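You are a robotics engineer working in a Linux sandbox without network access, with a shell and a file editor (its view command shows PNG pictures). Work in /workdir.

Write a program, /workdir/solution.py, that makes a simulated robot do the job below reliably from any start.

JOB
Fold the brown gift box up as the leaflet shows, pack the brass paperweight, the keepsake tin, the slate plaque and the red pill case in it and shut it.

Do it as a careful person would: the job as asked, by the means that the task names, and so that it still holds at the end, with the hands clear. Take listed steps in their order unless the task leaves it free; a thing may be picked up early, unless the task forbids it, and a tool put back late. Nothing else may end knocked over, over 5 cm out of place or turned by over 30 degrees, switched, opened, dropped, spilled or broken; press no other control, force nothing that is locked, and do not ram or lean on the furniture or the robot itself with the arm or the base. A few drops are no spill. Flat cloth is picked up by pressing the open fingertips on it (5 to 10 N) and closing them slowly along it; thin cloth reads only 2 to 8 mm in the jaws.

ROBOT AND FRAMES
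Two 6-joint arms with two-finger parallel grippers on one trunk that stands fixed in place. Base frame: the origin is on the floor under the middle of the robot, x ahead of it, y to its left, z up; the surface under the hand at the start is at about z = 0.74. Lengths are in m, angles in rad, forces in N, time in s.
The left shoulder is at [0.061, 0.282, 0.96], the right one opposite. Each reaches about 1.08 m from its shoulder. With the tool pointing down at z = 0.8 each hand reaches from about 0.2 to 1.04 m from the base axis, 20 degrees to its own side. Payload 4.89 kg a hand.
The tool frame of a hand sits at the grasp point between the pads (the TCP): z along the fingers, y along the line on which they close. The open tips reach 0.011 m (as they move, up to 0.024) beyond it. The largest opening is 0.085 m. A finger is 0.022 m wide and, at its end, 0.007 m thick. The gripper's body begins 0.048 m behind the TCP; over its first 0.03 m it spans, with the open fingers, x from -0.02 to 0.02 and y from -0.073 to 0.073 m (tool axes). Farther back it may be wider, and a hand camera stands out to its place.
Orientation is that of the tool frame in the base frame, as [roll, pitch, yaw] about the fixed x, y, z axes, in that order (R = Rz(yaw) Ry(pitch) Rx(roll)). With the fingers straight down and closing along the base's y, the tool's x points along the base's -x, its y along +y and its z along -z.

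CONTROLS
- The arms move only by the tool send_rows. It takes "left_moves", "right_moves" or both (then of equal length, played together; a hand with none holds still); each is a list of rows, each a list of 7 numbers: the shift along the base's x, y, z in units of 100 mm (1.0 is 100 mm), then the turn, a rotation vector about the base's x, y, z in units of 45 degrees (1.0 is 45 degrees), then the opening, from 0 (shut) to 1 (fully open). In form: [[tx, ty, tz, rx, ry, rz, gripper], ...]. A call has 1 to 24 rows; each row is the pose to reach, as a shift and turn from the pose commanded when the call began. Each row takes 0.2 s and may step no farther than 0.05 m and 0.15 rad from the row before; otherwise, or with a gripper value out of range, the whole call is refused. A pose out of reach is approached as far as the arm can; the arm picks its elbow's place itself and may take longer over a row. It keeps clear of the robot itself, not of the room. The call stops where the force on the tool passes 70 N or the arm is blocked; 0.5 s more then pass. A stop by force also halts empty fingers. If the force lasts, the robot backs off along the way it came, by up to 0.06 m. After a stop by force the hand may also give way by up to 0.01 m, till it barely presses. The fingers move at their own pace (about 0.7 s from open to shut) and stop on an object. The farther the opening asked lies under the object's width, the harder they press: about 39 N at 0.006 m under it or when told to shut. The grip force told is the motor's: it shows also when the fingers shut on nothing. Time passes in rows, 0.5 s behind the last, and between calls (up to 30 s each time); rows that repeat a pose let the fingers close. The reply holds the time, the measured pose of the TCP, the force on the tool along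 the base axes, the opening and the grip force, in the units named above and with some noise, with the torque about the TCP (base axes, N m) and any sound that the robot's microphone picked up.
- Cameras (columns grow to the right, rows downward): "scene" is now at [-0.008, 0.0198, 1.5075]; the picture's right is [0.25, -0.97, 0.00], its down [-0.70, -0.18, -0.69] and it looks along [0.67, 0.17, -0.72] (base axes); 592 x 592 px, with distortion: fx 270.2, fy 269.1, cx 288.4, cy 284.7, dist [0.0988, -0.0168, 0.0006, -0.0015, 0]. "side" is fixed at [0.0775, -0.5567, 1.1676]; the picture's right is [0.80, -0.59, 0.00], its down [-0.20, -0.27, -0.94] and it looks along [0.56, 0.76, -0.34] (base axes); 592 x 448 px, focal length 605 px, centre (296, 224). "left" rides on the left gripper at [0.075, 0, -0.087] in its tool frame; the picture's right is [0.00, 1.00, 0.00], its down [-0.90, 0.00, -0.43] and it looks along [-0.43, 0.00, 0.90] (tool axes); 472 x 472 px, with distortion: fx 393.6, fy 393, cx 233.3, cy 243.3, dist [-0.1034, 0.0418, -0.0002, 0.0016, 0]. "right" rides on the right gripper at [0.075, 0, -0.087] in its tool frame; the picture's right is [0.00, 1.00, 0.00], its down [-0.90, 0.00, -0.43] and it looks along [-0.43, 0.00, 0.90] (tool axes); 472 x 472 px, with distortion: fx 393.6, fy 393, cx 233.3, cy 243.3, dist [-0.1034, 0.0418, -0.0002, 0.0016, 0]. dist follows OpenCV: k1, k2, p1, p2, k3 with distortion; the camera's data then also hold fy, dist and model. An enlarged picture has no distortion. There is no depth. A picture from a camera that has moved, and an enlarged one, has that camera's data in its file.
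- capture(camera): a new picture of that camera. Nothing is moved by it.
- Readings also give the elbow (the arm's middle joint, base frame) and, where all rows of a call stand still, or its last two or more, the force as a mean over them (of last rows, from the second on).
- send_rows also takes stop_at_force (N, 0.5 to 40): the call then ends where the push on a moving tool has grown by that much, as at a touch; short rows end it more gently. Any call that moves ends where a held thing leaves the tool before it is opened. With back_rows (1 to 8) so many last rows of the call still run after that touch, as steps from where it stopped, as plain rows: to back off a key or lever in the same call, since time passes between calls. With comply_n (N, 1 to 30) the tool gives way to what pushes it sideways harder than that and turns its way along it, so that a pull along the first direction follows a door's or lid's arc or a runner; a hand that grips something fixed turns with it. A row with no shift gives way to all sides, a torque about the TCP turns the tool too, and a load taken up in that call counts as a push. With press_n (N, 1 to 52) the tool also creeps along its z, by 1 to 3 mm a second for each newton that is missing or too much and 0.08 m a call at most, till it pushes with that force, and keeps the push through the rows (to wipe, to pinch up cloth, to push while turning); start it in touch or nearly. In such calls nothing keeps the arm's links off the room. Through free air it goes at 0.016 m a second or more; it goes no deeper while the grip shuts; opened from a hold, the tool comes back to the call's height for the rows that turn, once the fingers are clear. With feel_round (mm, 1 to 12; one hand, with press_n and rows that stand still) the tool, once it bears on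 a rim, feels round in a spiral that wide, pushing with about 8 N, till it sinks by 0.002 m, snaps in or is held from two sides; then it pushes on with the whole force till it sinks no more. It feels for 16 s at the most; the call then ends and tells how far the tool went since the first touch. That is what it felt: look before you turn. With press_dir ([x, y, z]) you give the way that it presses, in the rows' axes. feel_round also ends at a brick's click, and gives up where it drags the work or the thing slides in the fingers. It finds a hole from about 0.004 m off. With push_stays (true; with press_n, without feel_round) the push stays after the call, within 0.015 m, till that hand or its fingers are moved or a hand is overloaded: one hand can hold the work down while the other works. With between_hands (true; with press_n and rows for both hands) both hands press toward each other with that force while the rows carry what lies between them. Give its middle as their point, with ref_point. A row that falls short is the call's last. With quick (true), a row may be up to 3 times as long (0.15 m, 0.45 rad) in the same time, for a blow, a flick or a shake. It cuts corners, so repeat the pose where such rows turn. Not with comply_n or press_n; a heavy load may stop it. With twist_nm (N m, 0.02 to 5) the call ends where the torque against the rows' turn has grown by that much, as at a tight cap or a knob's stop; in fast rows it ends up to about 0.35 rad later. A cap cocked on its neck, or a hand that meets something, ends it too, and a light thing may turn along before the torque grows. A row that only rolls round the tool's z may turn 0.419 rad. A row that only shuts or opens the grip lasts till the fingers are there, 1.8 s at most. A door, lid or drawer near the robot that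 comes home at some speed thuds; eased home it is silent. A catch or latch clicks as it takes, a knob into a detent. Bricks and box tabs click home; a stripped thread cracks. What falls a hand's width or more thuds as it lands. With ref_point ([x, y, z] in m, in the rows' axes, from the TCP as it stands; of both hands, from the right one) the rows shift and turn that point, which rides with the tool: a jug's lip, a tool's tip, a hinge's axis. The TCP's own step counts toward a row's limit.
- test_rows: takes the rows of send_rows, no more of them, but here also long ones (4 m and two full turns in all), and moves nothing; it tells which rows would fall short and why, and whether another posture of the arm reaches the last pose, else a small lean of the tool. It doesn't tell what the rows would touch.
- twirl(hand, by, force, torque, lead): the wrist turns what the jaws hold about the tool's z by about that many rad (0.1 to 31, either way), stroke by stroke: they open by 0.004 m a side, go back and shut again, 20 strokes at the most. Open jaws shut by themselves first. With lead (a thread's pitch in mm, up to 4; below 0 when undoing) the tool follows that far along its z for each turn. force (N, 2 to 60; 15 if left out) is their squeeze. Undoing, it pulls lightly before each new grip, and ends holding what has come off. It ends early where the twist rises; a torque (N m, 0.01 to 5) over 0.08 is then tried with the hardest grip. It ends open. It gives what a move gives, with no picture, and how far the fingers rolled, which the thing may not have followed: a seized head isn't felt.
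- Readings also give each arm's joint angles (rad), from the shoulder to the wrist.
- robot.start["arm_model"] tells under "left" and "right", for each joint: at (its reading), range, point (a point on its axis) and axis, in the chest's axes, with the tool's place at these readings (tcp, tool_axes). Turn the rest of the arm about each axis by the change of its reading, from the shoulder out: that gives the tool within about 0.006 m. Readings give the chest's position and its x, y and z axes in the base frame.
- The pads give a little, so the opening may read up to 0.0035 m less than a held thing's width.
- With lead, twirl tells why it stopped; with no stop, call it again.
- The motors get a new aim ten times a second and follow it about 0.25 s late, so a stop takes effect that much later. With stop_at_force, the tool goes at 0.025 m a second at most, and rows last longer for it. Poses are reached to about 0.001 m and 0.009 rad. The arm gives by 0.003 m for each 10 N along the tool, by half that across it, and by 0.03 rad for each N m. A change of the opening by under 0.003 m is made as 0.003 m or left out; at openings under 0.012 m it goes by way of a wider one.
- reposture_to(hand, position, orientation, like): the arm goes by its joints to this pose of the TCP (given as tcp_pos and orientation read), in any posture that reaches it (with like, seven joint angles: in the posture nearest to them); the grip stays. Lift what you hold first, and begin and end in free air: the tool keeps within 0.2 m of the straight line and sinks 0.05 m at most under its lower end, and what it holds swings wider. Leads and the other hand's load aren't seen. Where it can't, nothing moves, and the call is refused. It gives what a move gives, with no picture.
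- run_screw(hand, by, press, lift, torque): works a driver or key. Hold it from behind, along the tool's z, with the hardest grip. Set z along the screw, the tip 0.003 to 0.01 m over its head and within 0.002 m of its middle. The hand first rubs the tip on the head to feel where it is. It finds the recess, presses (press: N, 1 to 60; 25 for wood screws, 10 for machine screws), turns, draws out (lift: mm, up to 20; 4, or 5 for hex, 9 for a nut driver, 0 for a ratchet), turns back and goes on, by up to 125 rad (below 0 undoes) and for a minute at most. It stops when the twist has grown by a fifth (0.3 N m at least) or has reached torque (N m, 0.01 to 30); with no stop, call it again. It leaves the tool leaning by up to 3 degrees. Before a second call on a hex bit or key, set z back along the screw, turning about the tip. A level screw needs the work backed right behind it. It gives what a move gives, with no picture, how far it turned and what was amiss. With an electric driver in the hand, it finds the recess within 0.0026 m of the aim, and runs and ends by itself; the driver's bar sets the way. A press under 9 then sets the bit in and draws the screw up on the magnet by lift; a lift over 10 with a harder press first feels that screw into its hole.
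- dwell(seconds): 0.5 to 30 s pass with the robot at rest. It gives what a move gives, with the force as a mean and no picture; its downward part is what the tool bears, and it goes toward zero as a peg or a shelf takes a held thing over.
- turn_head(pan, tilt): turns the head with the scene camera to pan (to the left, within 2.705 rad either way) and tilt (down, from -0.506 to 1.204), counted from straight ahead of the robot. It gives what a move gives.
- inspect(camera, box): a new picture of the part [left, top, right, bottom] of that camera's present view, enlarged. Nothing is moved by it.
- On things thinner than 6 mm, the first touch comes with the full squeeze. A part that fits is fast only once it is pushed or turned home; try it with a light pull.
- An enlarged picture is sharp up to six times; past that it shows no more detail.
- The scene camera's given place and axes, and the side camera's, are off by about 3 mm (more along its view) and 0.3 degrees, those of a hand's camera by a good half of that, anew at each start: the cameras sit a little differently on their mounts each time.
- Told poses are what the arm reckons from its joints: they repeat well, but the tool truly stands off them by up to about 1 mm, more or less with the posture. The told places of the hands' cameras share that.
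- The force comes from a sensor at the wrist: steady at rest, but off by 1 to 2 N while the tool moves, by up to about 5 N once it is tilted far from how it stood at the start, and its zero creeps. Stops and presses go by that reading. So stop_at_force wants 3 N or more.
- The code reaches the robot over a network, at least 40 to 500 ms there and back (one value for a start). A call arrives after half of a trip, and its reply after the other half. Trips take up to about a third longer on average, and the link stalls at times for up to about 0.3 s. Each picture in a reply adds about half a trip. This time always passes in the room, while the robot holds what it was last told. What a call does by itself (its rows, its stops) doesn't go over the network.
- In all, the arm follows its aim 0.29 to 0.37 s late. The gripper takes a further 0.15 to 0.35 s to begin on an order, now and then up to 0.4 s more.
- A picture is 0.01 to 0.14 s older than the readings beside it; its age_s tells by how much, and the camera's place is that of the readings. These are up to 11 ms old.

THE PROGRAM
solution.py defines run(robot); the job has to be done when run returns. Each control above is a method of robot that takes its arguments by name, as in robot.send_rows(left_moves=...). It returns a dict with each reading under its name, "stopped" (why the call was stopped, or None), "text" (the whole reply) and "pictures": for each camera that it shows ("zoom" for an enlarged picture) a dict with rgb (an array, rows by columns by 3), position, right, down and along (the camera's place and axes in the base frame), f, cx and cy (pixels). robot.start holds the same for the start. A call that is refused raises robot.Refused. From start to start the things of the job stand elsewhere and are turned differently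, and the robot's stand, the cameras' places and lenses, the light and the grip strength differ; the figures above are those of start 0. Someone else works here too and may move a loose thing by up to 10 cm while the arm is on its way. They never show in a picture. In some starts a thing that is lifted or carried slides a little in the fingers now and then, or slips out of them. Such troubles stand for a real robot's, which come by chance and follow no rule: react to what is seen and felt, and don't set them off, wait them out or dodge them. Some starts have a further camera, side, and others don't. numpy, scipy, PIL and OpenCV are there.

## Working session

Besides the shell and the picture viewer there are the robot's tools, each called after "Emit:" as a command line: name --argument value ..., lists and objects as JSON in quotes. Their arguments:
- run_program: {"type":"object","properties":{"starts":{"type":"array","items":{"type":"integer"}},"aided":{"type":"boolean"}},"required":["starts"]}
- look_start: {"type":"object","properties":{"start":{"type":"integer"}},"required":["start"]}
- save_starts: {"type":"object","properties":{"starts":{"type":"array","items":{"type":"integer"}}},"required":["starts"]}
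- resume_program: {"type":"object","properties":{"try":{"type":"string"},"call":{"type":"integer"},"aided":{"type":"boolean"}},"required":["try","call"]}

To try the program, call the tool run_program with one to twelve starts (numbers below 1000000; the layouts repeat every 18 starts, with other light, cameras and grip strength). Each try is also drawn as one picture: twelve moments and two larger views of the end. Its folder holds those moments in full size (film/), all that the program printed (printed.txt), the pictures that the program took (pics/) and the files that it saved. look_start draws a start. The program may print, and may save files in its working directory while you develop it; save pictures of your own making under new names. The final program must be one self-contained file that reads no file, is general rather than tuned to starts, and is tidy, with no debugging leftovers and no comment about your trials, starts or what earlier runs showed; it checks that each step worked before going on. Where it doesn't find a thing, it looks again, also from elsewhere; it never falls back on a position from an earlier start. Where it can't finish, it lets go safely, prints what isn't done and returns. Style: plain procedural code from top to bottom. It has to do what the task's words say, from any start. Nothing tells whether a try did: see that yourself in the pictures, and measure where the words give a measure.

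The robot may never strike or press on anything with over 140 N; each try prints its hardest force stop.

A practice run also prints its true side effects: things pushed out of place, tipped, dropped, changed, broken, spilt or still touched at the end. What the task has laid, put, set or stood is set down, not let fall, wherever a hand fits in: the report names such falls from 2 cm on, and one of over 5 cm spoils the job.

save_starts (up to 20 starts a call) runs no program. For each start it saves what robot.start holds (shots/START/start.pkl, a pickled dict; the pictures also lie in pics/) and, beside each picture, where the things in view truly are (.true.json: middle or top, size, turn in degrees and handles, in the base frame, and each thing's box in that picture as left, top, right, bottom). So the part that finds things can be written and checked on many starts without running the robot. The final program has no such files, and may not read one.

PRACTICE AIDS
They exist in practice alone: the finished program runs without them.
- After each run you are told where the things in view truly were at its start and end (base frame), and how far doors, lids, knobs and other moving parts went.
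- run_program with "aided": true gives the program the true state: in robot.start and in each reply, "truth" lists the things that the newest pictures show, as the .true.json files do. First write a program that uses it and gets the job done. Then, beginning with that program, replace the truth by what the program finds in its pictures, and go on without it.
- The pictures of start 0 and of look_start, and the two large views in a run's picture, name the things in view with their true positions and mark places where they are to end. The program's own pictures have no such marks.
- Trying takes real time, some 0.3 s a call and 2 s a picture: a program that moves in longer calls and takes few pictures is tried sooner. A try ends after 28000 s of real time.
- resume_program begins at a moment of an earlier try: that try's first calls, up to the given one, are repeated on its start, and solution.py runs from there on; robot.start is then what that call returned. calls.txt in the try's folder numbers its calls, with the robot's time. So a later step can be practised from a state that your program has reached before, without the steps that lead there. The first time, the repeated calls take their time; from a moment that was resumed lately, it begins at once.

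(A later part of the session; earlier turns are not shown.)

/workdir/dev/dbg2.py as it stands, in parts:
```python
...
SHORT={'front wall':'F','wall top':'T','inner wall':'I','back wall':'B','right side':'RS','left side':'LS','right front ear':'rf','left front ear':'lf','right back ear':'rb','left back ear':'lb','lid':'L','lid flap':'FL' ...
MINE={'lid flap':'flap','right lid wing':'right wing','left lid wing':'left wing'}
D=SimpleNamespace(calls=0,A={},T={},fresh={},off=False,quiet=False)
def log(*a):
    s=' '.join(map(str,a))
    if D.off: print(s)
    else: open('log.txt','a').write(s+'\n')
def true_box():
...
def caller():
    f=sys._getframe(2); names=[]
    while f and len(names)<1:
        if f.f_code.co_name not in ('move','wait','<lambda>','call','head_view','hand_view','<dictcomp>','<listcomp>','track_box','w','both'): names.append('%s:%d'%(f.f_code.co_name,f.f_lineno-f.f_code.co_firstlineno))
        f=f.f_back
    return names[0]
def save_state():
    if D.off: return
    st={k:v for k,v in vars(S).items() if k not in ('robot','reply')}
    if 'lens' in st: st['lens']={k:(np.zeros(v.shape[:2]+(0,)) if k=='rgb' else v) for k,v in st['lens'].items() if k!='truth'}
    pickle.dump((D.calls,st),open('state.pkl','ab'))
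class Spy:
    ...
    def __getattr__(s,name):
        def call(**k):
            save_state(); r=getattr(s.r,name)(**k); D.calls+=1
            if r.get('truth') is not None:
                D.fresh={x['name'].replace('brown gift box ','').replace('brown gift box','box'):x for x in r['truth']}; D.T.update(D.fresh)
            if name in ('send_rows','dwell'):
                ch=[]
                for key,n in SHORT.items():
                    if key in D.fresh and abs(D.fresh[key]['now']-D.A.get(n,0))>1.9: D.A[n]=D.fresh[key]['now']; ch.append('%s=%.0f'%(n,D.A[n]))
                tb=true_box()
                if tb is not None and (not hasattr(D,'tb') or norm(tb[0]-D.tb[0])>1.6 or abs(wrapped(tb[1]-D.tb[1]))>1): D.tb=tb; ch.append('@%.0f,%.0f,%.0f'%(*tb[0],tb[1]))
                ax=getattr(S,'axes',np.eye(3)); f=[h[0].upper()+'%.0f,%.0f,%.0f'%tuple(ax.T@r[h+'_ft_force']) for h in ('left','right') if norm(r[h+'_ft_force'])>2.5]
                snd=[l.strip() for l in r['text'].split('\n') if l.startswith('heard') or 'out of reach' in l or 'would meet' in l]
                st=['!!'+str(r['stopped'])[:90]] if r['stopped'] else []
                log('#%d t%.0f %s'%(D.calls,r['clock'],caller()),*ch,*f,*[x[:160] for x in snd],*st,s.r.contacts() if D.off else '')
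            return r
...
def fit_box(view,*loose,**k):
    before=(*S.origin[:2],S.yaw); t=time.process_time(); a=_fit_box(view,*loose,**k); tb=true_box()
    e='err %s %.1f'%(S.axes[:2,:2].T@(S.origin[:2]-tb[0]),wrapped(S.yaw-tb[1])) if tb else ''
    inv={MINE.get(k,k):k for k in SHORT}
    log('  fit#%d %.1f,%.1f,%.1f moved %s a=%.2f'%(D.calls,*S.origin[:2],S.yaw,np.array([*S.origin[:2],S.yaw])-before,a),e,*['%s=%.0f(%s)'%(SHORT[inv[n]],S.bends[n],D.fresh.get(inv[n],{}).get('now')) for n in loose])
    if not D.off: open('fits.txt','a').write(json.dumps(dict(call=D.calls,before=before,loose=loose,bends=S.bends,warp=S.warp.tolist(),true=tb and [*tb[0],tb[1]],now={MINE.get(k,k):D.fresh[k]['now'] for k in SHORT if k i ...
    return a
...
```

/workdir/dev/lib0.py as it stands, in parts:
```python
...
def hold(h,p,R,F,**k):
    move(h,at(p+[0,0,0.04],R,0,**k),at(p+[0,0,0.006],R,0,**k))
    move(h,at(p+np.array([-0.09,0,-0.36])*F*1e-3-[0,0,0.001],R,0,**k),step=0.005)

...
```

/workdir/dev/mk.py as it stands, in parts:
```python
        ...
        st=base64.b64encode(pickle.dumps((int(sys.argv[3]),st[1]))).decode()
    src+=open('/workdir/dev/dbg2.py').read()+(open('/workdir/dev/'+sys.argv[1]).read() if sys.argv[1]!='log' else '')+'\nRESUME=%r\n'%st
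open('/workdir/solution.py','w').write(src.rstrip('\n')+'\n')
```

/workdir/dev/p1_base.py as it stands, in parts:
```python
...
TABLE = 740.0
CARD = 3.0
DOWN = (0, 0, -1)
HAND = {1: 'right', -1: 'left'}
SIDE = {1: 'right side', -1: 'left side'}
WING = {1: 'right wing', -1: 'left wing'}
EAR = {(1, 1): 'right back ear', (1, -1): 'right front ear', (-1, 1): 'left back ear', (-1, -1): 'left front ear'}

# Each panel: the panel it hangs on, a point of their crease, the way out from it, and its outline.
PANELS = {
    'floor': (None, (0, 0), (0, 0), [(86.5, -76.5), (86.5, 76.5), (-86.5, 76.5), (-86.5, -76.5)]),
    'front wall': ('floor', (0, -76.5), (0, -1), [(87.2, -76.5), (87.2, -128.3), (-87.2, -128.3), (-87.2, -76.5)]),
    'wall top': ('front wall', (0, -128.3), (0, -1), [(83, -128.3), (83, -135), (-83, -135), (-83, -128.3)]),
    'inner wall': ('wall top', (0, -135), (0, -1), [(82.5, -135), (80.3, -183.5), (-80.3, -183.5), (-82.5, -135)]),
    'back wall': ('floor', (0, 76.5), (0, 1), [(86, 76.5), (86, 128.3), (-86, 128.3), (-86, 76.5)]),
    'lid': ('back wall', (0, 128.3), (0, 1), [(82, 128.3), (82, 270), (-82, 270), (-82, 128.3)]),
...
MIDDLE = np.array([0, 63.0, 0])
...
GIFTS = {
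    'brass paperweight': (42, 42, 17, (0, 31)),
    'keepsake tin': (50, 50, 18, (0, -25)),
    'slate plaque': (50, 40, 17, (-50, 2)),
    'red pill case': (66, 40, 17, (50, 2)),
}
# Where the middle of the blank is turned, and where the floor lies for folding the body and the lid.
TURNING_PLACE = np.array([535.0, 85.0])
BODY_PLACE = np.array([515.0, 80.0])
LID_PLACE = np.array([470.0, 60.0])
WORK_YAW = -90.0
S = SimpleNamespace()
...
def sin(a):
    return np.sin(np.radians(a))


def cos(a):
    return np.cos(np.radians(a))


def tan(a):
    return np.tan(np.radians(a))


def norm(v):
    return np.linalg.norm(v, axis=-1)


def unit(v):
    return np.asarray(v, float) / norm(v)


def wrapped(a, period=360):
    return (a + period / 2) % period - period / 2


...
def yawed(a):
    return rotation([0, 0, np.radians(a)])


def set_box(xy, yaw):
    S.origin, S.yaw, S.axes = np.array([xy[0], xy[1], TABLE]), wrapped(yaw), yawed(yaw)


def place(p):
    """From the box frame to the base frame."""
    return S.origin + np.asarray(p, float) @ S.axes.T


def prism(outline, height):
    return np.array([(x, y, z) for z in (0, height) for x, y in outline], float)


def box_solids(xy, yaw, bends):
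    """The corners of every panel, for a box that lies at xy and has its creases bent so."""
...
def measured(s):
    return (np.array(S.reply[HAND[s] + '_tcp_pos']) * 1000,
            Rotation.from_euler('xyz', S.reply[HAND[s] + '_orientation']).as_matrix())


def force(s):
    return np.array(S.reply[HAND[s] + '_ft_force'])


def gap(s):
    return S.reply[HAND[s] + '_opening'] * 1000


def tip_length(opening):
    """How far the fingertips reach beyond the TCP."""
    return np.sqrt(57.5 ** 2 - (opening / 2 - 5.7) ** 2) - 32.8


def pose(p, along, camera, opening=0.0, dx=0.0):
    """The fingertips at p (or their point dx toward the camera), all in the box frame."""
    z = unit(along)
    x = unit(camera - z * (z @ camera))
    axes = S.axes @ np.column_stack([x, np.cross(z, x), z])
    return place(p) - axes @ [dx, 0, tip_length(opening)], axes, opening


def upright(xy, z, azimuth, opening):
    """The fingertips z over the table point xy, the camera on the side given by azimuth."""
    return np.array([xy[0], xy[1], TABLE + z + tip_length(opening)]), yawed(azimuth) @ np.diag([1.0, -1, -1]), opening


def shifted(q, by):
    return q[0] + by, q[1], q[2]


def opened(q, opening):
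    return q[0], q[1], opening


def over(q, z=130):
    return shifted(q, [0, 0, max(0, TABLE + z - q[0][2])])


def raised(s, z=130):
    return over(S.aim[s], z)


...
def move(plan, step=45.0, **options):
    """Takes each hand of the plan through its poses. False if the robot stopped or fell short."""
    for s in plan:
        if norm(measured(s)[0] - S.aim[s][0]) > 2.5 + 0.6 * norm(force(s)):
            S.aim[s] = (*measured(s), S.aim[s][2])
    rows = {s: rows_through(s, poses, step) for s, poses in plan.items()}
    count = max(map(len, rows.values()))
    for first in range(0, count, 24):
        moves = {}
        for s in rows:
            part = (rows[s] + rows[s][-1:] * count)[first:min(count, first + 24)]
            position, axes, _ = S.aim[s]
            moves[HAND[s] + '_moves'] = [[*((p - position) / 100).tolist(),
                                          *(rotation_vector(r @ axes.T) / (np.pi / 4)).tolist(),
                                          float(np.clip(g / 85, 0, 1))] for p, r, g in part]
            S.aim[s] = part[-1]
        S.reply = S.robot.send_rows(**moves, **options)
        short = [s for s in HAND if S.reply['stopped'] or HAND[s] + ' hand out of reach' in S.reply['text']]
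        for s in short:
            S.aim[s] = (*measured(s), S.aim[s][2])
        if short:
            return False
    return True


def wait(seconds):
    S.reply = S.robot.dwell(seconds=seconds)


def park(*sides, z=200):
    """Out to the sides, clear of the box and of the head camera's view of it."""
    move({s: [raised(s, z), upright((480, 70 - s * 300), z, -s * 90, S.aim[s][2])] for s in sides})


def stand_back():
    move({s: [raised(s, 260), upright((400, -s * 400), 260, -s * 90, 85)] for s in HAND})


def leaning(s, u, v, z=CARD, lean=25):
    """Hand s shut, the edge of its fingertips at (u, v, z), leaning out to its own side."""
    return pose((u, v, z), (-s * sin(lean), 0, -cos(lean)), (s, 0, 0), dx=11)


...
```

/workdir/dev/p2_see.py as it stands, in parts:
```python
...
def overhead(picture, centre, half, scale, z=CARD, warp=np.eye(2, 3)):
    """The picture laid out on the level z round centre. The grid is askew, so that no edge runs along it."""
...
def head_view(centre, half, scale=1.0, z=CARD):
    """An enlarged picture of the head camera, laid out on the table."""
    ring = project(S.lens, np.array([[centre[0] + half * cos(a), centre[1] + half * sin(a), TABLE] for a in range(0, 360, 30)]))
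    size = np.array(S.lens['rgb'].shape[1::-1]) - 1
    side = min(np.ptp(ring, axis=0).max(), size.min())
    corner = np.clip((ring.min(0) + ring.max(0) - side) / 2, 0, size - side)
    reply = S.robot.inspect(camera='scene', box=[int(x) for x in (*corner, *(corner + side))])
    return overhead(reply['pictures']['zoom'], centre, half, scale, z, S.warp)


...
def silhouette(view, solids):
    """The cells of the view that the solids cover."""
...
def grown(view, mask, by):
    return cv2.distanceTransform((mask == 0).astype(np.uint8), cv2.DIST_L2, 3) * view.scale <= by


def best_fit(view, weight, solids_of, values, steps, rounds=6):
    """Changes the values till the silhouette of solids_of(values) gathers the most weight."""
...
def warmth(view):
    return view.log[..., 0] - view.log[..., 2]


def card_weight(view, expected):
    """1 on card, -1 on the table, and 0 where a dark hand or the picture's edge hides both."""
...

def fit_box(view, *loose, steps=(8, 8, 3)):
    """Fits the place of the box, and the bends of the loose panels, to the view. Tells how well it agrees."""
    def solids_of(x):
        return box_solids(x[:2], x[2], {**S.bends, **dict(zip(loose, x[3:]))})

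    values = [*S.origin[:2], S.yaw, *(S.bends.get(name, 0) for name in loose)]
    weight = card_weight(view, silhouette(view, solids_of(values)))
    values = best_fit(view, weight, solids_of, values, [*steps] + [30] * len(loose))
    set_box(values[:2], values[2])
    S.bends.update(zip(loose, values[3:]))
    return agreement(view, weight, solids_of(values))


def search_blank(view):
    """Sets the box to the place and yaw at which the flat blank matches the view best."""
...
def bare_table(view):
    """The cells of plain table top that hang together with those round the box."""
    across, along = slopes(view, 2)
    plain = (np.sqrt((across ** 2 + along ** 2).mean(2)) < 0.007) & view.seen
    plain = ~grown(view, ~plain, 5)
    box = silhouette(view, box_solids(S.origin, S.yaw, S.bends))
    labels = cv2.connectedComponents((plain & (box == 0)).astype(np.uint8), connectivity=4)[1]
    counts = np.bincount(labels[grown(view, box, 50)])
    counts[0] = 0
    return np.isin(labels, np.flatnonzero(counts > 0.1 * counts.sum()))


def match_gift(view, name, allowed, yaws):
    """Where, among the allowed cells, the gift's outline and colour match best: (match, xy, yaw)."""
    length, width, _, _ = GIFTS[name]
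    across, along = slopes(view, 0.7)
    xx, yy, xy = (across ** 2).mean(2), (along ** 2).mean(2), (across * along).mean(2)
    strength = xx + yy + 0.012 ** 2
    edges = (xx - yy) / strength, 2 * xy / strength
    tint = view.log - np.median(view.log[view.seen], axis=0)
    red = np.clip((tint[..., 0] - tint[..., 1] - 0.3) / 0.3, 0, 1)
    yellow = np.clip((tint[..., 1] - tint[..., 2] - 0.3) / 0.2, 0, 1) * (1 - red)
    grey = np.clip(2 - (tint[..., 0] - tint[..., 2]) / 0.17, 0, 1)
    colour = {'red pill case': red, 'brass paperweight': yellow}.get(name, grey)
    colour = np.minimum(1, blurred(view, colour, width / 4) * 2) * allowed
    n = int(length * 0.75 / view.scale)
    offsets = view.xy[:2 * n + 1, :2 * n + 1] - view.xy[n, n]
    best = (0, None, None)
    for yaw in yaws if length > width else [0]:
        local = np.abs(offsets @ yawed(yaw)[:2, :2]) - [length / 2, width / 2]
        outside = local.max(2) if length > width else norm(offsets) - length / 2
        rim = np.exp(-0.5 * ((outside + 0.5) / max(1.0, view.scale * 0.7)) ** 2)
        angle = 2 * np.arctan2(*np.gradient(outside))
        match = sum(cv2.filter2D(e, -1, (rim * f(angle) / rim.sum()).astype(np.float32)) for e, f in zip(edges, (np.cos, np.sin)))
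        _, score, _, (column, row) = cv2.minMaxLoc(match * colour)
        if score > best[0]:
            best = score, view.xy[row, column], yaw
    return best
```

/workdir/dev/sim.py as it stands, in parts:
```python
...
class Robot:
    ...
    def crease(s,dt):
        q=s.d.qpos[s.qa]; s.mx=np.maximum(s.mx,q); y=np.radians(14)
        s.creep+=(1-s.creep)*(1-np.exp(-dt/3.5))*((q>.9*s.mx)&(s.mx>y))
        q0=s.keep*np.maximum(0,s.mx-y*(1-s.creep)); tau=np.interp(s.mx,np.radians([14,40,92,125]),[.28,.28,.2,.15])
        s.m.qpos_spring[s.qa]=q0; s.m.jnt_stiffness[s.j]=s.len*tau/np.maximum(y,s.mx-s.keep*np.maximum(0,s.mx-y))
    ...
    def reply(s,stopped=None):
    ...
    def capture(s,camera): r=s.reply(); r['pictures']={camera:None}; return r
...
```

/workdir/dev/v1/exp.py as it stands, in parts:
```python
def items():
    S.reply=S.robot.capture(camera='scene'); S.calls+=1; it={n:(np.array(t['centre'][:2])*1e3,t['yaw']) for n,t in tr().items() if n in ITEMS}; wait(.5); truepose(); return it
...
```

```bash
cd /workdir/dev && python3 - <<'E'
s=open('p1_base.py').read()
s=s.replace("""# Each panel: the panel it hangs on, a point of their crease, the way out from it, and its outline.
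PANELS = {
    'floor': (None, (0, 0), (0, 0),""","""# Each panel: the panel it hangs on, a point of their crease, the way out from it, and its outline.
# The floor and the back wall each count their bend from the table, about the crease between them.
PANELS = {
    'floor': (None, (0, 76.5), (0, -1),""").replace("'back wall': ('floor',","'back wall': (None,")
s=s.replace("TURNING_PLACE = np.array([535.0, 85.0])\nBODY_PLACE = np.array([515.0, 80.0])","TURNING_PLACE = np.array([530.0, 80.0])\nBODY_PLACE = np.array([515.0, 70.0])")
s=s.replace('''    """Takes each hand of the plan through its poses. False if the robot stopped or fell short."""''','''    """Takes each hand of the plan through its poses. False after a light stop; a hard one raises RuntimeError."""''')
s=s.replace('''        short = [s for s in HAND if S.reply['stopped'] or HAND[s] + ' hand out of reach' in S.reply['text']]
        for s in short:
            S.aim[s] = (*measured(s), S.aim[s][2])
        if short:
            return False
    return True
''','''        stopped = S.reply['stopped']
        short = [s for s in HAND if stopped or HAND[s] + ' hand out of reach' in S.reply['text']]
        for s in short:
            S.aim[s] = (*measured(s), S.aim[s][2])
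        if stopped and ('left the tool' in stopped or 'as much as was asked' in stopped):
            return False
        if short:
            raise RuntimeError(stopped or 'a pose was out of reach')
    return True
''')
s=s.replace('''    move({s: [raised(s, z), upright((480, 70 - s * 300), z, -s * 90, S.aim[s][2])] for s in sides})
''','''    goals = {s: upright((480, 70 - s * 300), z, -s * 90, S.aim[s][2]) for s in sides}
    plan = {s: [raised(s, min(z, 150)), q] for s, q in goals.items() if norm(q[0] - S.aim[s][0]) > 20}
    if plan:
        move(plan)
''')
s=s.replace('''def stand_back():
    move({s: [raised(s, 260), upright((400, -s * 400), 260, -s * 90, 85)] for s in HAND})
''','''def stand_back(*sides):
    """Clear of the head camera's view of the whole table."""
    move({s: [raised(s, 200), upright((380, -s * 420), 260, -s * 90, 85)] for s in sides})
''')
s+='''
def take_hold(s, q):
    """Hand s pins the card at q, unless it does so already, and the other hand then makes way."""
    if norm(measured(s)[0] - q[0]) > 25:
        move({s: [raised(s, 150), over(q, 150), shifted(q, [0, 0, 30]), shifted(q, [0, 0, 6])]})
        S.pin = pressing(q, 28)
    if force(s)[2] < 18:
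        move({s: [S.pin]}, step=5)
    park(-s)


def work(s, poses):
    """Moves hand s while the other one pins the card. A stop eases that hand too, so it then presses anew."""
    if not move({s: poses}):
        move({-s: [S.pin]}, step=5)
        move({s: poses[-1:]})

'''
open('p1_base.py','w').write(s)
s=open('p2_see.py').read()
s=s.replace("< 0.007) & view.seen","< 0.009) & view.seen")
s=s.replace("tint = view.log - np.median(view.log[view.seen], axis=0)","cool = view.seen & (warmth(view) <= np.percentile(warmth(view)[view.seen], 50))\n    tint = view.log - np.median(view.log[cool], axis=0)")
s+='''
def track_box(*loose):
    """Finds the box anew with the head camera, and with it the bends of the loose panels."""
    if fit_box(head_view(place(MIDDLE), 310), *loose) < 0.55:
        raise RuntimeError('the box is not where or as it should be')


def find_blank():
    """Looks for the flat blank, with other poses of the head if need be."""
    stand_back(*HAND)
    for pan in (0.1, 0.5, -0.4):
        S.reply = S.robot.turn_head(pan=pan, tilt=0.9)
        S.lens, S.warp, S.bends = S.robot.capture(camera='scene')['pictures']['scene'], np.eye(2, 3), {}
        search_blank(overhead(S.lens, np.array([600.0, 100.0]), 600, 4))
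        if fit_box(head_view(place(MIDDLE), 310)) > 0.6:
            return True
    return False


def note_gifts(view):
    """Adds the gifts that the view shows on the table or in the box to those found."""
    allowed = silhouette(view, [S.table]) * view.seen
    for name in ('red pill case', 'brass paperweight', 'keepsake tin', 'slate plaque'):
        if name not in S.gifts:
            for xy, _ in S.gifts.values():
                allowed[norm(view.xy - xy) < 35] = 0
            match, xy, yaw = match_gift(view, name, allowed, range(0, 180, 6))
            if match > 0.5:
                S.gifts[name] = xy, yaw


def find_gifts():
    """Finds the gifts with the head camera, and looks for missing ones from above. Gives the head's view."""
    stand_back(*HAND)
    view = head_view(np.array([620.0, 0.0]), 420, 1.6, 17)
    if S.table is None:
        outline = cv2.convexHull(view.xy[bare_table(view)].astype(np.float32))[:, 0]
        S.table = np.column_stack([outline, np.full(len(outline), view.z)])
    S.gifts = {}
    note_gifts(view)
    for s, xy in ((1, (720, -130)), (1, (480, -130)), (1, (480, 80)), (-1, (700, 100)), (-1, (480, 300))):
        if len(S.gifts) < len(GIFTS):
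            move({s: [upright(xy, 320, -s * 90, 85)]})
            note_gifts(hand_view(s, np.array(xy, float), 300, 1.2, 17))
            stand_back(s)
    return view


def calibrate():
    """Corrects the cameras by the flat blank, as the right hand's camera sees it from two opposite sides."""
    stand_back(*HAND)
    track_box()
    middle = place(MIDDLE)
    head = overhead(S.picture, middle, 310, 1.0)
    seen = []
    for azimuth in (-90, 90):
        move({1: [upright(middle[:2] + [0, 90 * sin(azimuth)], 320, azimuth, 85)]})
        if fit_box(hand_view(1, middle, 310)) < 0.6:
            return False
        seen.append(np.array([*S.origin[:2], S.yaw]))
    x, y, yaw = np.mean(seen, axis=0)
    set_box((x, y), yaw)
    S.hand_error[1] = yawed(90)[:2, :2] @ (seen[0] - seen[1])[:2] / 2
    solids = box_solids((x, y), yaw, {})

    def warp_of(p):
        stretch = np.reshape(p[2:], (2, 2))
        return np.column_stack([np.eye(2) + stretch, p[:2] - stretch @ middle[:2]])

    def seen_as(p):
        return [np.column_stack([c[:, :2] @ warp_of(p)[:, :2].T + warp_of(p)[:, 2], c[:, 2]]) for c in solids]

    S.warp = warp_of(best_fit(head, card_weight(head, silhouette(head, solids)), seen_as, np.zeros(6), [6, 6] + [0.02] * 4))
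    park(1)
    return True

'''
s=s.replace('''    return overhead(reply['pictures']['zoom'], centre, half, scale, z, S.warp)''','''    S.picture = reply['pictures']['zoom']
    return overhead(S.picture, centre, half, scale, z, S.warp)''')
s=s.replace("def fit_box(view, *loose, steps=(8, 8, 3)):","def fit_box(view, *loose):").replace("[*steps] + [30] * len(loose)","[8, 8, 3] + [30] * len(loose)")
open('p2_see.py','w').write(s)
E
cat > p3_prep.py <<'E'

# ---------------------------------------------------------------- handling the gifts

def reaches(s, xy):
    return norm(np.asarray(xy) - [60, -s * 420]) < 880


def radius(name):
    length, width, _, _ = GIFTS[name]
    return length / 2 if length == width else np.hypot(length, width) / 2


def in_box(xy):
    return bool(np.all(np.abs((xy - S.origin[:2]) @ S.axes[:2, :2]) < [86, 76]))


def grip_azimuth(s, name):
    """Oblong gifts are taken by their ends, round ones where the fingers have most room."""
    length, width, _, _ = GIFTS[name]
    xy, yaw = S.gifts[name]
    natural = -s * 100
    if length > width:
        return natural + wrapped(yaw + 90 - natural, 180)

    def room(azimuth):
        fingers = [xy + k * (length / 2 + 14) * np.array([sin(azimuth), -cos(azimuth)]) for k in (1, -1)]
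        free = [norm(f - p) - radius(other) for f in fingers for other, (p, _) in S.gifts.items() if other != name]
        if S.built and in_box(xy):
            free += [np.min([70, 55] - np.abs((f - S.origin[:2]) @ S.axes[:2, :2])) + 12 for f in fingers]
        return min([30] + free) - abs(azimuth - natural) / 100

    return max(range(natural - 80, natural + 91, 10), key=room)


def holds(s, name):
    return abs(gap(s) - GIFTS[name][0] + 1) < 4.5


def release(s, opening):
    move({s: [opened(S.aim[s], opening)]})
    move({s: [raised(s, 110)]})
    S.carrier = None


def pick_up(s, name):
    """Looks at the gift from close by and grips it. Gives the grip's azimuth, or None if it has no hold."""
    length, _, height, _ = GIFTS[name]
    xy, yaw = S.gifts[name]
    floor = CARD if S.built and in_box(xy) else 0
    azimuth, opening = grip_azimuth(s, name), length + (10 if floor else 16)
    move({s: [raised(s, 130), upright(xy, 110, azimuth, opening)]})
    view = hand_view(s, xy, 110, 0.7, floor + height)
    match, xy, yaw = match_gift(view, name, norm(view.xy - xy) < 25, yaw + np.arange(-12, 13, 2))
    if match < 0.45:
        return None
    xy = xy - yawed(azimuth)[:2, :2] @ S.hand_error[s]
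    S.gifts[name] = xy, yaw
    azimuth = grip_azimuth(s, name) if length > GIFTS[name][1] else azimuth
    grip = opened(upright(xy, floor + 4, azimuth, length), opening)
    move({s: [shifted(grip, [0, 0, 70 if floor else 30]), shifted(grip, [0, 0, 60 if floor else 22])]})
    if not move({s: [grip]}, stop_at_force=8):
        move({s: [shifted(S.aim[s], [0, 0, 2])]})
    move({s: [opened(S.aim[s], length - 8)]})
    if not holds(s, name):
        return release(s, opening)
    S.carrier = s
    return azimuth


def carry(s, name, xy, azimuth, height, floor):
    """Lifts the gripped gift to that height and sets it down at xy. False if it was lost on the way."""
    length = GIFTS[name][0]

    def at(z):
        return opened(upright(xy, z, azimuth, length), length - 8)

    kept = move({s: [over(S.aim[s], height + tip_length(length)), at(height), at(floor + 24)]}) and holds(s, name)
    if kept:
        move({s: [at(floor + 2)]}, stop_at_force=5)
        kept = holds(s, name) and measured(s)[0][2] < at(floor + 12)[0][2]
    release(s, length + 6)
    return kept


def needed_room(view):
    """The cells that the blank sweeps on its way to the work place, and those that the hands need there."""
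    start, turn = place(MIDDLE)[:2], wrapped(WORK_YAW - S.yaw)
    via = TURNING_PLACE if abs(turn) > 12 else start
    stations = [(start + (via - start) * t, S.yaw) for t in np.linspace(0, 1, 10)]
    stations += [(via, S.yaw + turn * t) for t in np.linspace(0, 1, 30)]
    solids = [c for xy, yaw in stations for c in box_solids(xy - (yawed(yaw) @ MIDDLE)[:2], yaw, {})]
    hands = prism([(165, -215), (165, 335), (-165, 335), (-165, -215)], 1) @ yawed(WORK_YAW).T
    solids += [hands + [*xy, TABLE] for xy in (BODY_PLACE, LID_PLACE)]
    return grown(view, silhouette(view, solids), 15)


def set_aside(view, name, taken):
    """Puts the gift on the nearest spot of bare table outside the taken cells."""
    xy, _ = S.gifts[name]
    s = 1 if reaches(1, xy) else -1
    free = bare_table(view)
    for p, _ in S.gifts.values():
        free |= norm(view.xy - p) < 55
    free = cv2.morphologyEx(free.astype(np.uint8), cv2.MORPH_CLOSE, np.ones((9, 9))) & silhouette(view, [S.table])
    free = ~grown(view, free == 0, radius(name)) & ~grown(view, taken, radius(name) + 4)
    free &= reaches(1, view.xy) & reaches(s, view.xy) & (view.xy[..., 0] > 330) & (view.xy[..., 1] < S.origin[1])
    for other, (p, _) in S.gifts.items():
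        if other != name:
            free &= norm(view.xy - p) > radius(name) + radius(other) + 24
    if not free.any():
        return False
    goal = view.xy[free][np.argmin(norm(view.xy[free] - xy))]
    azimuth = pick_up(s, name)
    done = azimuth is not None and carry(s, name, goal, azimuth, 30, 0)
    if done:
        S.gifts[name] = goal, S.gifts[name][1]
    if s < 0 or not done:
        stand_back(s)
    return done


def make_room():
    """Sets aside the gifts that lie in the way or beyond the right hand's reach."""
    for _ in range(7):
        view = find_gifts()
        taken = needed_room(view)
        hindering = [name for name, (xy, _) in S.gifts.items()
                     if norm(view.xy[taken] - xy).min() < radius(name) - 6 or not reaches(1, xy)]
        if not hindering:
            return len(S.gifts) == len(GIFTS)
        for name in sorted(hindering, key=lambda name: (reaches(1, S.gifts[name][0]), S.gifts[name][0][1])):
            if not set_aside(view, name, taken):
                break
    return False


def pack():
    """Sets each gift down at its place in the box; one that is lost on the way is sought and taken again."""
    for _ in range(12):
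        view = find_gifts()
        track_box('back wall')
        S.packed = {name for name in S.packed if name not in S.gifts or in_box(S.gifts[name][0])}
        left = sorted((name for name in S.gifts if name not in S.packed), key=lambda name: not in_box(S.gifts[name][0]))
        if not left:
            break
        for name in left:
            length, width, _, slot = GIFTS[name]
            if not reaches(1, S.gifts[name][0]):
                set_aside(view, name, needed_room(view))
                break
            goal, azimuth = place((*slot, 0))[:2], S.yaw - (90 if length == width else 0)
            if pick_up(1, name) is None or not carry(1, name, goal, azimuth, 74, CARD):
                break
            S.gifts[name] = goal, S.yaw + 90
            S.packed.add(name)
    return all(name in S.packed or name in S.gifts and in_box(S.gifts[name][0]) for name in GIFTS)


# ---------------------------------------------------------------- laying the blank straight

def on_card(p):
    """Whether a fingertip at p lies well inside the flat blank."""
    return all(any(cv2.pointPolygonTest(np.float32(outline), (p[0] + 24 * cos(a), p[1] + 24 * sin(a)), True) > -2
                   for _, _, _, outline in PANELS.values()) for a in range(0, 360, 30))


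def slide_blank(goal, turn):
    """Presses the flat blank and slides its middle to goal: with one hand, or with two where it is to turn."""
    start, yaw = place(MIDDLE)[:2], S.yaw
    line = np.array([cos(-90 - turn / 2 - yaw), sin(-90 - turn / 2 - yaw), 0])
    if turn:
        spots = {s: next(MIDDLE + s * r * line for r in range(150, 0, -5) if on_card(MIDDLE + s * r * line)) for s in HAND}
    else:
        spots = {-1 if start[1] > 0 else 1: MIDDLE + 25 * unit([*(goal - start), 0]) @ S.axes}
    paths = {s: [] for s in spots}
    for t in np.linspace(0, 1, 2 + int(max(abs(turn) / 6, norm(goal - start) / 15))):
        set_box(start + (goal - start) * t - (yawed(yaw + turn * t) @ MIDDLE)[:2], yaw + turn * t)
        for s, p in spots.items():
            paths[s].append(pose((p[0], p[1], CARD), DOWN - s * line * (0.27 if turn else 0.1), s * line, dx=11))
    move({s: [raised(s, 70), over(path[0], 70), shifted(path[0], [0, 0, 4])] for s, path in paths.items()})
    move({s: [pressing(path[0], 11)] for s, path in paths.items()}, step=4)
    move({s: [pressing(q, 11) for q in path] + [pressing(path[-1], 11), over(path[-1], 40), over(path[-1], 90)]
          for s, path in paths.items()})
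    set_box(start + (goal - start) * 0.9 - (yawed(yaw + turn * 0.8) @ MIDDLE)[:2], yaw + turn * 0.8)


def lay_straight():
    """Slides the blank to where it can turn, and turns its lid away from the robot."""
    for _ in range(14):
        turn = wrapped(WORK_YAW - S.yaw)
        goal = TURNING_PLACE if abs(turn) > 12 else BODY_PLACE + (yawed(WORK_YAW) @ MIDDLE)[:2]
        off = norm(goal - place(MIDDLE)[:2])
        if abs(turn) < 4 and off < 12:
            return True
        if off > 75:
            park(*HAND)
            slide_blank(goal, 0)
        else:
            slide_blank(goal, np.clip(turn * 1.2 + 0.01, -58, 58))
        if off > 75:
            park(*HAND)
        if fit_box(head_view(place(MIDDLE), 330)) < 0.7 and not find_blank():
            return False
    return False

E
cat > p4_fold.py <<'E'

# ---------------------------------------------------------------- folding the body

def edge_at(length, bend):
    """The lower corner of a panel's free edge: how far out from its crease, and how high."""
    return length * cos(bend) + CARD / 2 * sin(bend), length * sin(bend) + CARD / 2 * (1 - cos(bend))


def pusher(root, out):
    """The poses of a shut, upright hand whose fingers' narrow side is r out from a crease and z high."""
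    return lambda r, z: pose((root[0] + out[0] * r, root[1] + out[1] * r, z), DOWN, (*out, 0), dx=-11)


def nudge_up(s, finger, length, push, bend, rise=1.0):
    """Pushes against the edge of a flat panel and lifts it by friction, so that a gap stays under it."""
    work(s, [raised(s), over(finger(length + 6, 40)), finger(length + 6, 40)])
    work(s, [finger(length + 5, 10), finger(length + 2.7, -0.4)])
    work(s, [finger(length - push, 0)])
    arc = [edge_at(length, a) for a in np.linspace(0, bend, 5)[1:]]
    work(s, [finger(r - push, z * rise) for r, z in arc])
    work(s, [finger(length + 6, arc[-1][1]), finger(length + 6, 1.5)])


def push_up(s, finger, length, drop):
    """Drives the fingertips under the lifted edge and pushes the panel upright."""
    work(s, [finger(edge_at(length, a)[0] - np.interp(a, [40, 70], [7.5, 4.5]), max(1.5, edge_at(length, a)[1] - drop))
             for a in np.linspace(13, 90, 9)])


def overbend(s, finger, r, bend, seconds):
    """Bends an upright panel on and keeps it there, since card springs back by about two fifths."""
    arc = [finger(edge_at(r, a)[0] - 4 * sin(a), edge_at(r, a)[1] + 1.2 * cos(a))
           for a in np.linspace(90, bend, int((bend - 90) / 12) + 2)]
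    work(s, arc)
    wait(seconds)
    work(s, arc[::-1] + [finger(32, r - 6), finger(32, r + 30)])


def fold_side(s):
    take_hold(-s, leaning(-s, -s * 40, 0))
    track_box()
    finger = pusher((s * 86.5, 0), (s, 0))
    nudge_up(s, finger, 49.8, 7.5, 36)
    push_up(s, finger, 49.8, 9.2)
    overbend(s, finger, 41, 151, 7)
    park(s)
    track_box(SIDE[s])
    return S.bends[SIDE[s]] > 65


def on_ear(s, e, bend):
    """The fingertips low on the outside of the ear at the end e of side s."""
    along = np.array([-s * sin(bend), e * cos(bend), 0])
    inward = np.array([-s * cos(bend), -e * sin(bend), 0])
    lean = np.interp(bend, [100, 146], [14, 6])
    return pose(np.array([s * 88, e * 73.5, 10 + 11 * sin(bend)]) + 44 * along - CARD / 2 * inward,
                inward * tan(lean) + DOWN, e * inward, dx=e * 11)


def fold_ears(s):
    take_hold(-s, leaning(-s, -s * 40, 0 if s < 0 else 30))
    track_box()
    for e in (1, -1):
        if S.bends.get(EAR[s, e], 0) < 45:
            start = shifted(on_ear(s, e, 0), S.axes @ [s * 22, 0, 0])
            work(s, [raised(s, 100), over(start, 100), start])
            work(s, [on_ear(s, e, a) for a in np.linspace(0, 146, 12)])
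            wait(6)
            work(s, [on_ear(s, e, a) for a in np.linspace(146, 75, 6)[1:]] + [over(on_ear(s, e, 75), 100)])
    work(s, [pose((s * 50, 40, 200), (-s * 0.15, 0, -1), (0, -1, 0))])
    ears, lies = (EAR[s, 1], EAR[s, -1]), (S.origin, S.yaw)
    S.bends.update({SIDE[s]: 80, ears[0]: 45, ears[1]: 45})
    fit_box(hand_view(s, place(MIDDLE), 310), *ears)
    set_box(*lies)
    S.bends.update({ear: 85 if S.bends[ear] > 40 else 0 for ear in ears})
    park(s)
    return all(S.bends[ear] for ear in ears)


def curl_front():
    """Creases the inner wall, so that it stands on the flat front wall."""
    take_hold(-1, leaning(-1, -40, 30))
    track_box()
    nudge_up(1, pusher((0, -131.5), (0, -1)), 50.8, 7, 45, rise=0.85)
    finger = pusher((0, -135), (0, -1))
    push_up(1, finger, 47.3, 11.5)
    overbend(1, finger, 37, 144, 2)
    park(1)
    track_box('inner wall')
    return S.bends['inner wall'] > 55


def lift_front():
    """Creases the front wall by lifting it by the inner wall."""
    def grip(bend, slant, opening, r=28):
        v, z = -76.5 - 58.5 * cos(bend) - r * cos(slant), CARD / 2 + 58.5 * sin(bend) + r * sin(slant)
        return pose((25, v, z), (0, cos(slant), -sin(slant)), (1, 0, 0), opening)

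    take_hold(-1, leaning(-1, -40, 30))
    start = S.bends.get('front wall', 0)
    work(1, [over(grip(start, 78 + start * 0.4, 36)), grip(start, 78 + start * 0.4, 36)])
    work(1, [grip(start, 78 + start * 0.4, 0)])
    work(1, [grip(a, 78 + a * 0.4, 0) for a in np.linspace(start, 78, 8)[1:]])
    work(1, [grip(60, 102, 0), grip(45, 96, 0), grip(36, 105, 0)])
    work(1, [grip(36, 105, 40)])
    work(1, [grip(36, 105, 40, 70)])
    park(1)
    S.bends['inner wall'] = 69
    track_box('front wall')
    return S.bends['front wall'] > 22


def jaws(outer, inner):
    """The right hand across the front wall, with the edges of its two fingertips at these points (v, z)."""
    span = np.subtract(inner, outer)
    lean = np.degrees(np.arctan2(span[1], span[0]))
    return pose((25, *np.add(inner, outer) / 2), (0, sin(lean), -cos(lean)), (1, 0, 0), norm(span))


def scoop(v, z, lean, opening=85):
    return jaws((v, z), (v + opening * cos(lean), z + opening * sin(lean)))


def lock_front():
    """Stands the front wall up, rolls the inner wall over the ears and presses it down till its tabs click."""
    take_hold(-1, leaning(-1, -40, 30))
    work(1, [over(scoop(-150, 90, 30)), scoop(-150, 90, 30), scoop(-140, 40, 30), scoop(-128, 17, 30)])
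    work(1, [scoop(-105, 20, 30), scoop(-86, 32, 35), scoop(-74, 45, 45)])
    work(1, [scoop(-74, 45, 45, 42)])
    for outer, inner in (((-74, 44), (-46, 60)), ((-75, 39), (-50, 46)), ((-76, 32), (-55, 35)),
                         ((-77, 24), (-61, 26)), ((-78, 17), (-67, 18))):
        work(1, [jaws(outer, inner)] * 2)
    work(1, [scoop(-73, 16, 0, 0)] * 3)
    work(1, [scoop(-73, 9, 0, 0)] * 2)
    press = leaning(-1, -50, -71.5, 57, 22)
    move({-1: [raised(-1, 110), over(press, 110), shifted(press, [0, 0, 8])]})
    clicked = 'click' in S.reply['text']
    for depth in range(6, 37, 3):
        move({-1: [shifted(press, [-depth / 5, 0, -depth])]}, step=5)
        clicked = clicked or 'click' in S.reply['text']
        if force(-1)[2] > (46 if clicked else 58):
            break
    move({-1: [shifted(press, [0, 0, 10]), over(press, 130)], 1: [scoop(-73, 15, 0, 0)]})
    if clicked:
        set_box(LID_PLACE, WORK_YAW)
        move({1: [scoop(-73, 15, 0, 0)]}, step=12)
    move({1: [scoop(-88, 18, 0, 30)] * 2})
    park(*HAND)
    S.bends.update({'front wall': 90, 'wall top': 90 if clicked else 40, 'inner wall': 90, SIDE[1]: 89, SIDE[-1]: 89})
    track_box()
    S.built = clicked
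    return clicked


# ---------------------------------------------------------------- folding and shutting the lid

def on_side_wall(s, tilt, opening, back=0):
    """Hand s on its side wall, with the body of the box tilted up about the back crease."""
    v, z = -86 - back * sin(35), 22 + back * cos(35)
    return pose((s * 86.5, 76.5 + v * cos(tilt) + z * sin(tilt), CARD / 2 - v * sin(tilt) + z * cos(tilt)),
                (0, sin(35 - tilt), -cos(35 - tilt)), (0, -1, 0), opening)


def pin_lid(s):
    """The right hand leans out to its side; the left one leans toward the robot too, to leave the flap free."""
    take_hold(s, leaning(1, 50, 212) if s > 0 else pose((-20, 188, CARD), (tan(18), tan(28), -1), (0, -1, 0), dx=11))
    S.bends['floor'], S.bends['back wall'] = S.bends.get('floor', 0) + S.bends.get('back wall', 0), 0
    track_box('floor')


def crease_back():
    """Creases the back wall by swinging the body up against the pinned lid."""
    pin_lid(1)
    tilt = S.bends['floor']
    work(-1, [over(on_side_wall(-1, tilt, 30, 50)), on_side_wall(-1, tilt, 30, 50), on_side_wall(-1, tilt, 30)])
    work(-1, [on_side_wall(-1, tilt, 0)])
    if move({-1: [on_side_wall(-1, a, 0) for a in np.linspace(tilt, 88, 12)]}):
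        wait(3)
        work(-1, [on_side_wall(-1, a, 0) for a in np.linspace(88, 38, 6)])
    release_at = S.aim[-1]
    work(-1, [opened(release_at, 30)])
    work(-1, [opened(shifted(release_at, -60 * release_at[1][:, 2]), 30)])
    S.bends['floor'] = 25
    pin_lid(1)
    return S.bends['floor'] > 10


def fold_wing(s):
    """Bends the wing just upright: it has to stay springy, for the wings' grip keeps the lid shut."""
    pin_lid(-s)
    finger = pusher((s * 82, 207), (s, 0))
    nudge_up(s, finger, 41.8, 7.5, 38)
    push_up(s, finger, 41.8, 7.4)
    overbend(s, finger, 34, 92, 0.5)
    park(s)
    track_box(WING[s])
    return S.bends[WING[s]] > 35


def fold_flap():
    """Bends the flap a little past square, so that it clears the front wall as the lid comes down."""
    pin_lid(-1)
    finger, aside = pusher((-10, 270), (0, 1)), pose((200, 320, 130), DOWN, (1, 0, 0))
    work(1, [aside])
    nudge_up(1, finger, 42.5, 7.5, 38)
    push_up(1, finger, 42.5, 7.6)
    overbend(1, finger, 34, 175, 7)
    work(1, [aside])
    park(1)
    track_box('flap')
    return S.bends['flap'] > 85


def lower_body():
    """Lets the lid go and presses the floor back on the table."""
    def on_floor(tilt):
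        return pose((0, 76.5 - 60 * cos(tilt) + CARD / 2 * sin(tilt), CARD + 60 * sin(tilt)), DOWN, (-1, 0, 0))

    park(*HAND)
    move({-1: [over(on_floor(50), 200), on_floor(50)]})
    move({-1: [on_floor(a) for a in np.linspace(50, -2, 14)] + [on_floor(-2), on_floor(10)]})
    park(-1)
    S.bends['floor'], S.bends['back wall'] = 0, S.bends['floor'] + S.bends['back wall']
    track_box('back wall', 'floor')
    return S.bends['floor'] < 5


def on_wing(s, back, lid, wing, out=0):
    """Hand s on the outside of its wing, with the back wall, the lid and the wing bent so."""
    slope, under = back + lid, 22 * sin(wing)
    return pose((s * (83.5 + 22 * cos(wing) + out), 76.5 + 51.8 * cos(back) + 112 * cos(slope) - under * sin(slope),
                 CARD / 2 + 51.8 * sin(back) + 112 * sin(slope) + under * cos(slope)),
                (-s * tan(28), 0, -1), (s, 0, 0), dx=-11)


def on_lid(z):
    return pose((25, -35, z), (-0.15, 0, -1), (1, 0, 0))


def guide_lid():
    """Squeezes the wings in from both sides and carries the lid over by them, till they are inside the walls."""
    back, lid = S.bends['back wall'], S.bends.get('lid', 0)
    start = {s: on_wing(s, back, lid, 55, out=35) for s in HAND}
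    move({s: [raised(s, 160), over(start[s], 160), start[s]] for s in HAND})
    move({s: [on_wing(s, back + rise, lid, wing) for rise, wing in ((0, 50), (3, 65), (5.5, 80), (8, 98))] for s in HAND})
    path = list(zip(np.linspace(back + 8, 93, 7), np.linspace(lid, max(lid, 22), 7)))[1:]
    move({s: [on_wing(s, b, a, 98) for b, a in path] for s in HAND})
    move({s: [on_wing(s, 93, a, 98) for a in np.linspace(max(lid, 22), 70, 8)[1:]] for s in HAND})
    aside = on_wing(1, 93, 70, 98, out=15)
    move({1: [aside, over(aside, 160), on_lid(135), on_lid(110)]})
    move({1: [on_lid(95)]})
    move({-1: [on_wing(-1, 93, 70, 98, out=15), on_wing(-1, 93, 60, 98, out=130)]})


def shut():
    """Shuts the lid, keeps it pressed till its creases have settled, and looks from the side whether it stays."""
    if S.bends.get('lid', 0) < 65:
        guide_lid()
    else:
        move({1: [raised(1, 160), on_lid(160), on_lid(110)]})
    move({1: [on_lid(70), on_lid(60), on_lid(54), on_lid(50)]})
    wait(10)
    move({1: [on_lid(60), on_lid(150)]})
    move({1: [pose((190, 0, 130), (-tan(25), 0, -1), (1, 0, 0), 85)], -1: [upright((380, 420), 260, 90, 85)]})
    wait(4)
    S.bends.update({'back wall': 90, 'lid': 75, 'flap': 100, WING[1]: 88, WING[-1]: 88})
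    agrees = fit_box(hand_view(1, place((-80, 0, 0)), 330), 'lid', 'back wall')
    park(1)
    return agrees > 0.55 and S.bends['lid'] + S.bends['back wall'] > 174

E
cat > p5_run.py <<'E'

# ---------------------------------------------------------------- the job

def let_go():
    """Sets down what is carried, opens the jaws a little and lifts both hands away."""
    if S.carrier:
        move({S.carrier: [shifted(S.aim[S.carrier], [0, 0, TABLE + 20 - S.aim[S.carrier][0][2]])]}, stop_at_force=5)
        S.carrier = None
    move({s: [(*measured(s), gap(s) + 12 if gap(s) > 1.5 else 0)] for s in HAND})
    move({s: [raised(s, 160)] for s in HAND})
    park(*HAND)


def attempt(step, *arguments):
    """Tries a step up to three times, till its own check says that it has worked."""
    for _ in range(3):
        try:
            if step(*arguments):
                return True
        except (RuntimeError, S.robot.Refused) as trouble:
            print(f'{step.__name__}: {trouble}')
            let_go()
    return False


def begin(robot):
    S.robot, S.reply = robot, robot.start
    S.aim = {s: (*measured(s), min(85.0, gap(s))) for s in HAND}
    S.hand_error = {s: np.zeros(2) for s in HAND}
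    S.table, S.carrier, S.built, S.packed = None, None, False, set()


STEPS = [
    ('find the blank', find_blank),
    ('make room for it', make_room),
    ('lay it straight', lay_straight),
    ('check the room round it', make_room),
    ('measure it', calibrate),
    ('fold the right side', fold_side, 1),
    ('fold the left side', fold_side, -1),
    ('fold the left ears', fold_ears, -1),
    ('fold the right ears', fold_ears, 1),
    ('crease the inner wall', curl_front),
    ('crease the front wall', lift_front),
    ('lock the front wall', lock_front),
    ('crease the back wall', crease_back),
    ('bend the left wing', fold_wing, -1),
    ('bend the right wing', fold_wing, 1),
    ('bend the flap', fold_flap),
    ('set the body down', lower_body),
    ('pack the gifts', pack),
    ('shut the lid', shut),
]


def run(robot):
    begin(robot)
    done = 0
    try:
        while done < len(STEPS) and attempt(*STEPS[done][1:]):
            done += 1
        let_go()
    except (RuntimeError, robot.Refused) as trouble:
        print(f'The hands could not be drawn back: {trouble}')
    if done < len(STEPS):
        print('Not done: ' + ', '.join(step[0] for step in STEPS[done:]) + '.')
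    else:
        print('The box is folded, packed and shut.')
E
python3 - <<'E'
s=open('/workdir/dev/dbg2.py').read()
s=s.replace("'track_box','w','both')","'track_box','work','both')").replace("if k not in ('robot','reply')","if k not in ('robot','reply','picture')")
s=s.replace("inv={MINE.get(k,k):k for k in SHORT}\n    log(","inv={MINE.get(k,k):k for k in SHORT}; inv['floor']='back wall'\n    log(")
s=s.replace("ch.append('@%.0f,%.0f,%.0f'%(*tb[0],tb[1]))","ch.append('@%.0f,%.0f,%.0f'%(*tb[0],tb[1]))\n                tl=D.fresh.get('box',{}).get('tilt',0)\n                if 'box' in D.fresh and abs(tl-D.A.get('tilt',0))>2.5: D.A['tilt']=tl; ch.append('tilt%d'%tl)\n                if caller()[:4] in ('pick','carr','lock','crea'): ch.append('g%.0f/%.0f'%(r['left_opening']*1e3,r['right_opening']*1e3))")
s+='''_attempt=attempt
def attempt(step,*a):
    log('== %s %s #%d'%(step.__name__,a or '',D.calls))
    def w(*a):
        try: r=step(*a)
        except Exception as e: log('  EXC',repr(e)[:150]); raise
        if not r: log('  FAILED')
        return r
    w.__name__=step.__name__
    return _attempt(w,*a)
_match=match_gift
def match_gift(view,name,*a):
    m,xy,yaw=_match(view,name,*a); t=D.fresh.get(name)
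    log('  gift#%d %s %.2f'%(D.calls,name.split()[-1],m),xy is not None and xy.round(),*(['err',xy-np.array(t['centre'][:2])*1e3,wrapped(yaw-t['yaw'],180)*(GIFTS[name][0]>GIFTS[name][1]),'z%d'%(t['centre'][2]*1e3-740)] if t and xy is not None else []))
    return m,xy,yaw
'''
open('/workdir/dev/dbg2.py','w').write(s)
E
cat > off.py <<'E'
import sys,glob; sys.path.insert(0,'/workdir/dev')
import sim
for f in sorted(glob.glob('/workdir/dev/p[0-9]_*.py'))+['/workdir/dev/dbg2.py']: exec(compile(open(f).read(),f,'exec'))
RESUME=None; D.off=True
def hand_view(*a): pass
def head_view(*a): pass
def fit_box(view,*loose):
    set_box(*true_box()); inv={MINE.get(k,k):k for k in SHORT}; tl=D.fresh['box']['tilt']
    S.bends.update({n:tl if n=='floor' else D.fresh[inv[n]]['now']-(tl if n=='back wall' else 0) for n in loose}); return 1
def pressing(q,push): return shifted(q,np.array([0,0,-.33])*push-[0,0,.5])
def new(**k):
    r=sim.Robot(**k); D.A={}; begin(r); S.bends={}; wait(.5); track_box(); return r
E
cat > /tmp/t2.py <<'E'
exec(open('/workdir/dev/off.py').read())
if sys.argv[1]=='a':
    r=new(c=(.515,.07),yaw=np.radians(-90)); park(1,-1)
    for st in STEPS[5:9]: attempt(*st[1:])
    r=new(c=(.515,.07),yaw=np.radians(-90),pre=dict(RS=140,LS=140,rf=142,lf=142,rb=142,lb=142,I=125)); park(1,-1)
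    lift_front(); lock_front()
else:
    r=new(c=(.47,.06),yaw=np.radians(-90),latch=True); park(1,-1)
    for st in STEPS[12:17]+STEPS[18:]: st[1](*st[2:])
E
cd /workdir; python3 /tmp/t2.py a > /tmp/oa.txt 2>&1 & python3 /tmp/t2.py b > /tmp/ob.txt 2>&1; wait; grep -E '==|FAIL|EXC|NEAR|ARM|REACH|J6|SING|ELBOW|!!|Error|lock_front|File' /tmp/oa.txt | cut -c1-150; grep -E 'NEAR|ARM|REACH|J6|SING|ELBOW|!!|Error|File|=' /tmp/ob.txt | cut -c1-150
```

```text
  File "/tmp/t2.py", line 3, in <module>
  File "<string>", line 12, in new
  File "/workdir/dev/p2_see.py", line 186, in track_box
  File "/workdir/dev/p1_base.py", line 101, in place
AttributeError: 'types.SimpleNamespace' object has no attribute 'origin'
#1 t1 new:1 F=90 T=90 I=90 RS=89 LS=89 rf=90 lf=90 rb=85 lb=85 @470,60,-90 
  File "/tmp/t2.py", line 8, in <module>
    r=new(c=(.47,.06),yaw=np.radians(-90),latch=True); park(1,-1)
  File "<string>", line 12, in new
  File "/workdir/dev/p2_see.py", line 186, in track_box
  File "/workdir/dev/p1_base.py", line 101, in place
AttributeError: 'types.SimpleNamespace' object has no attribute 'origin'
```

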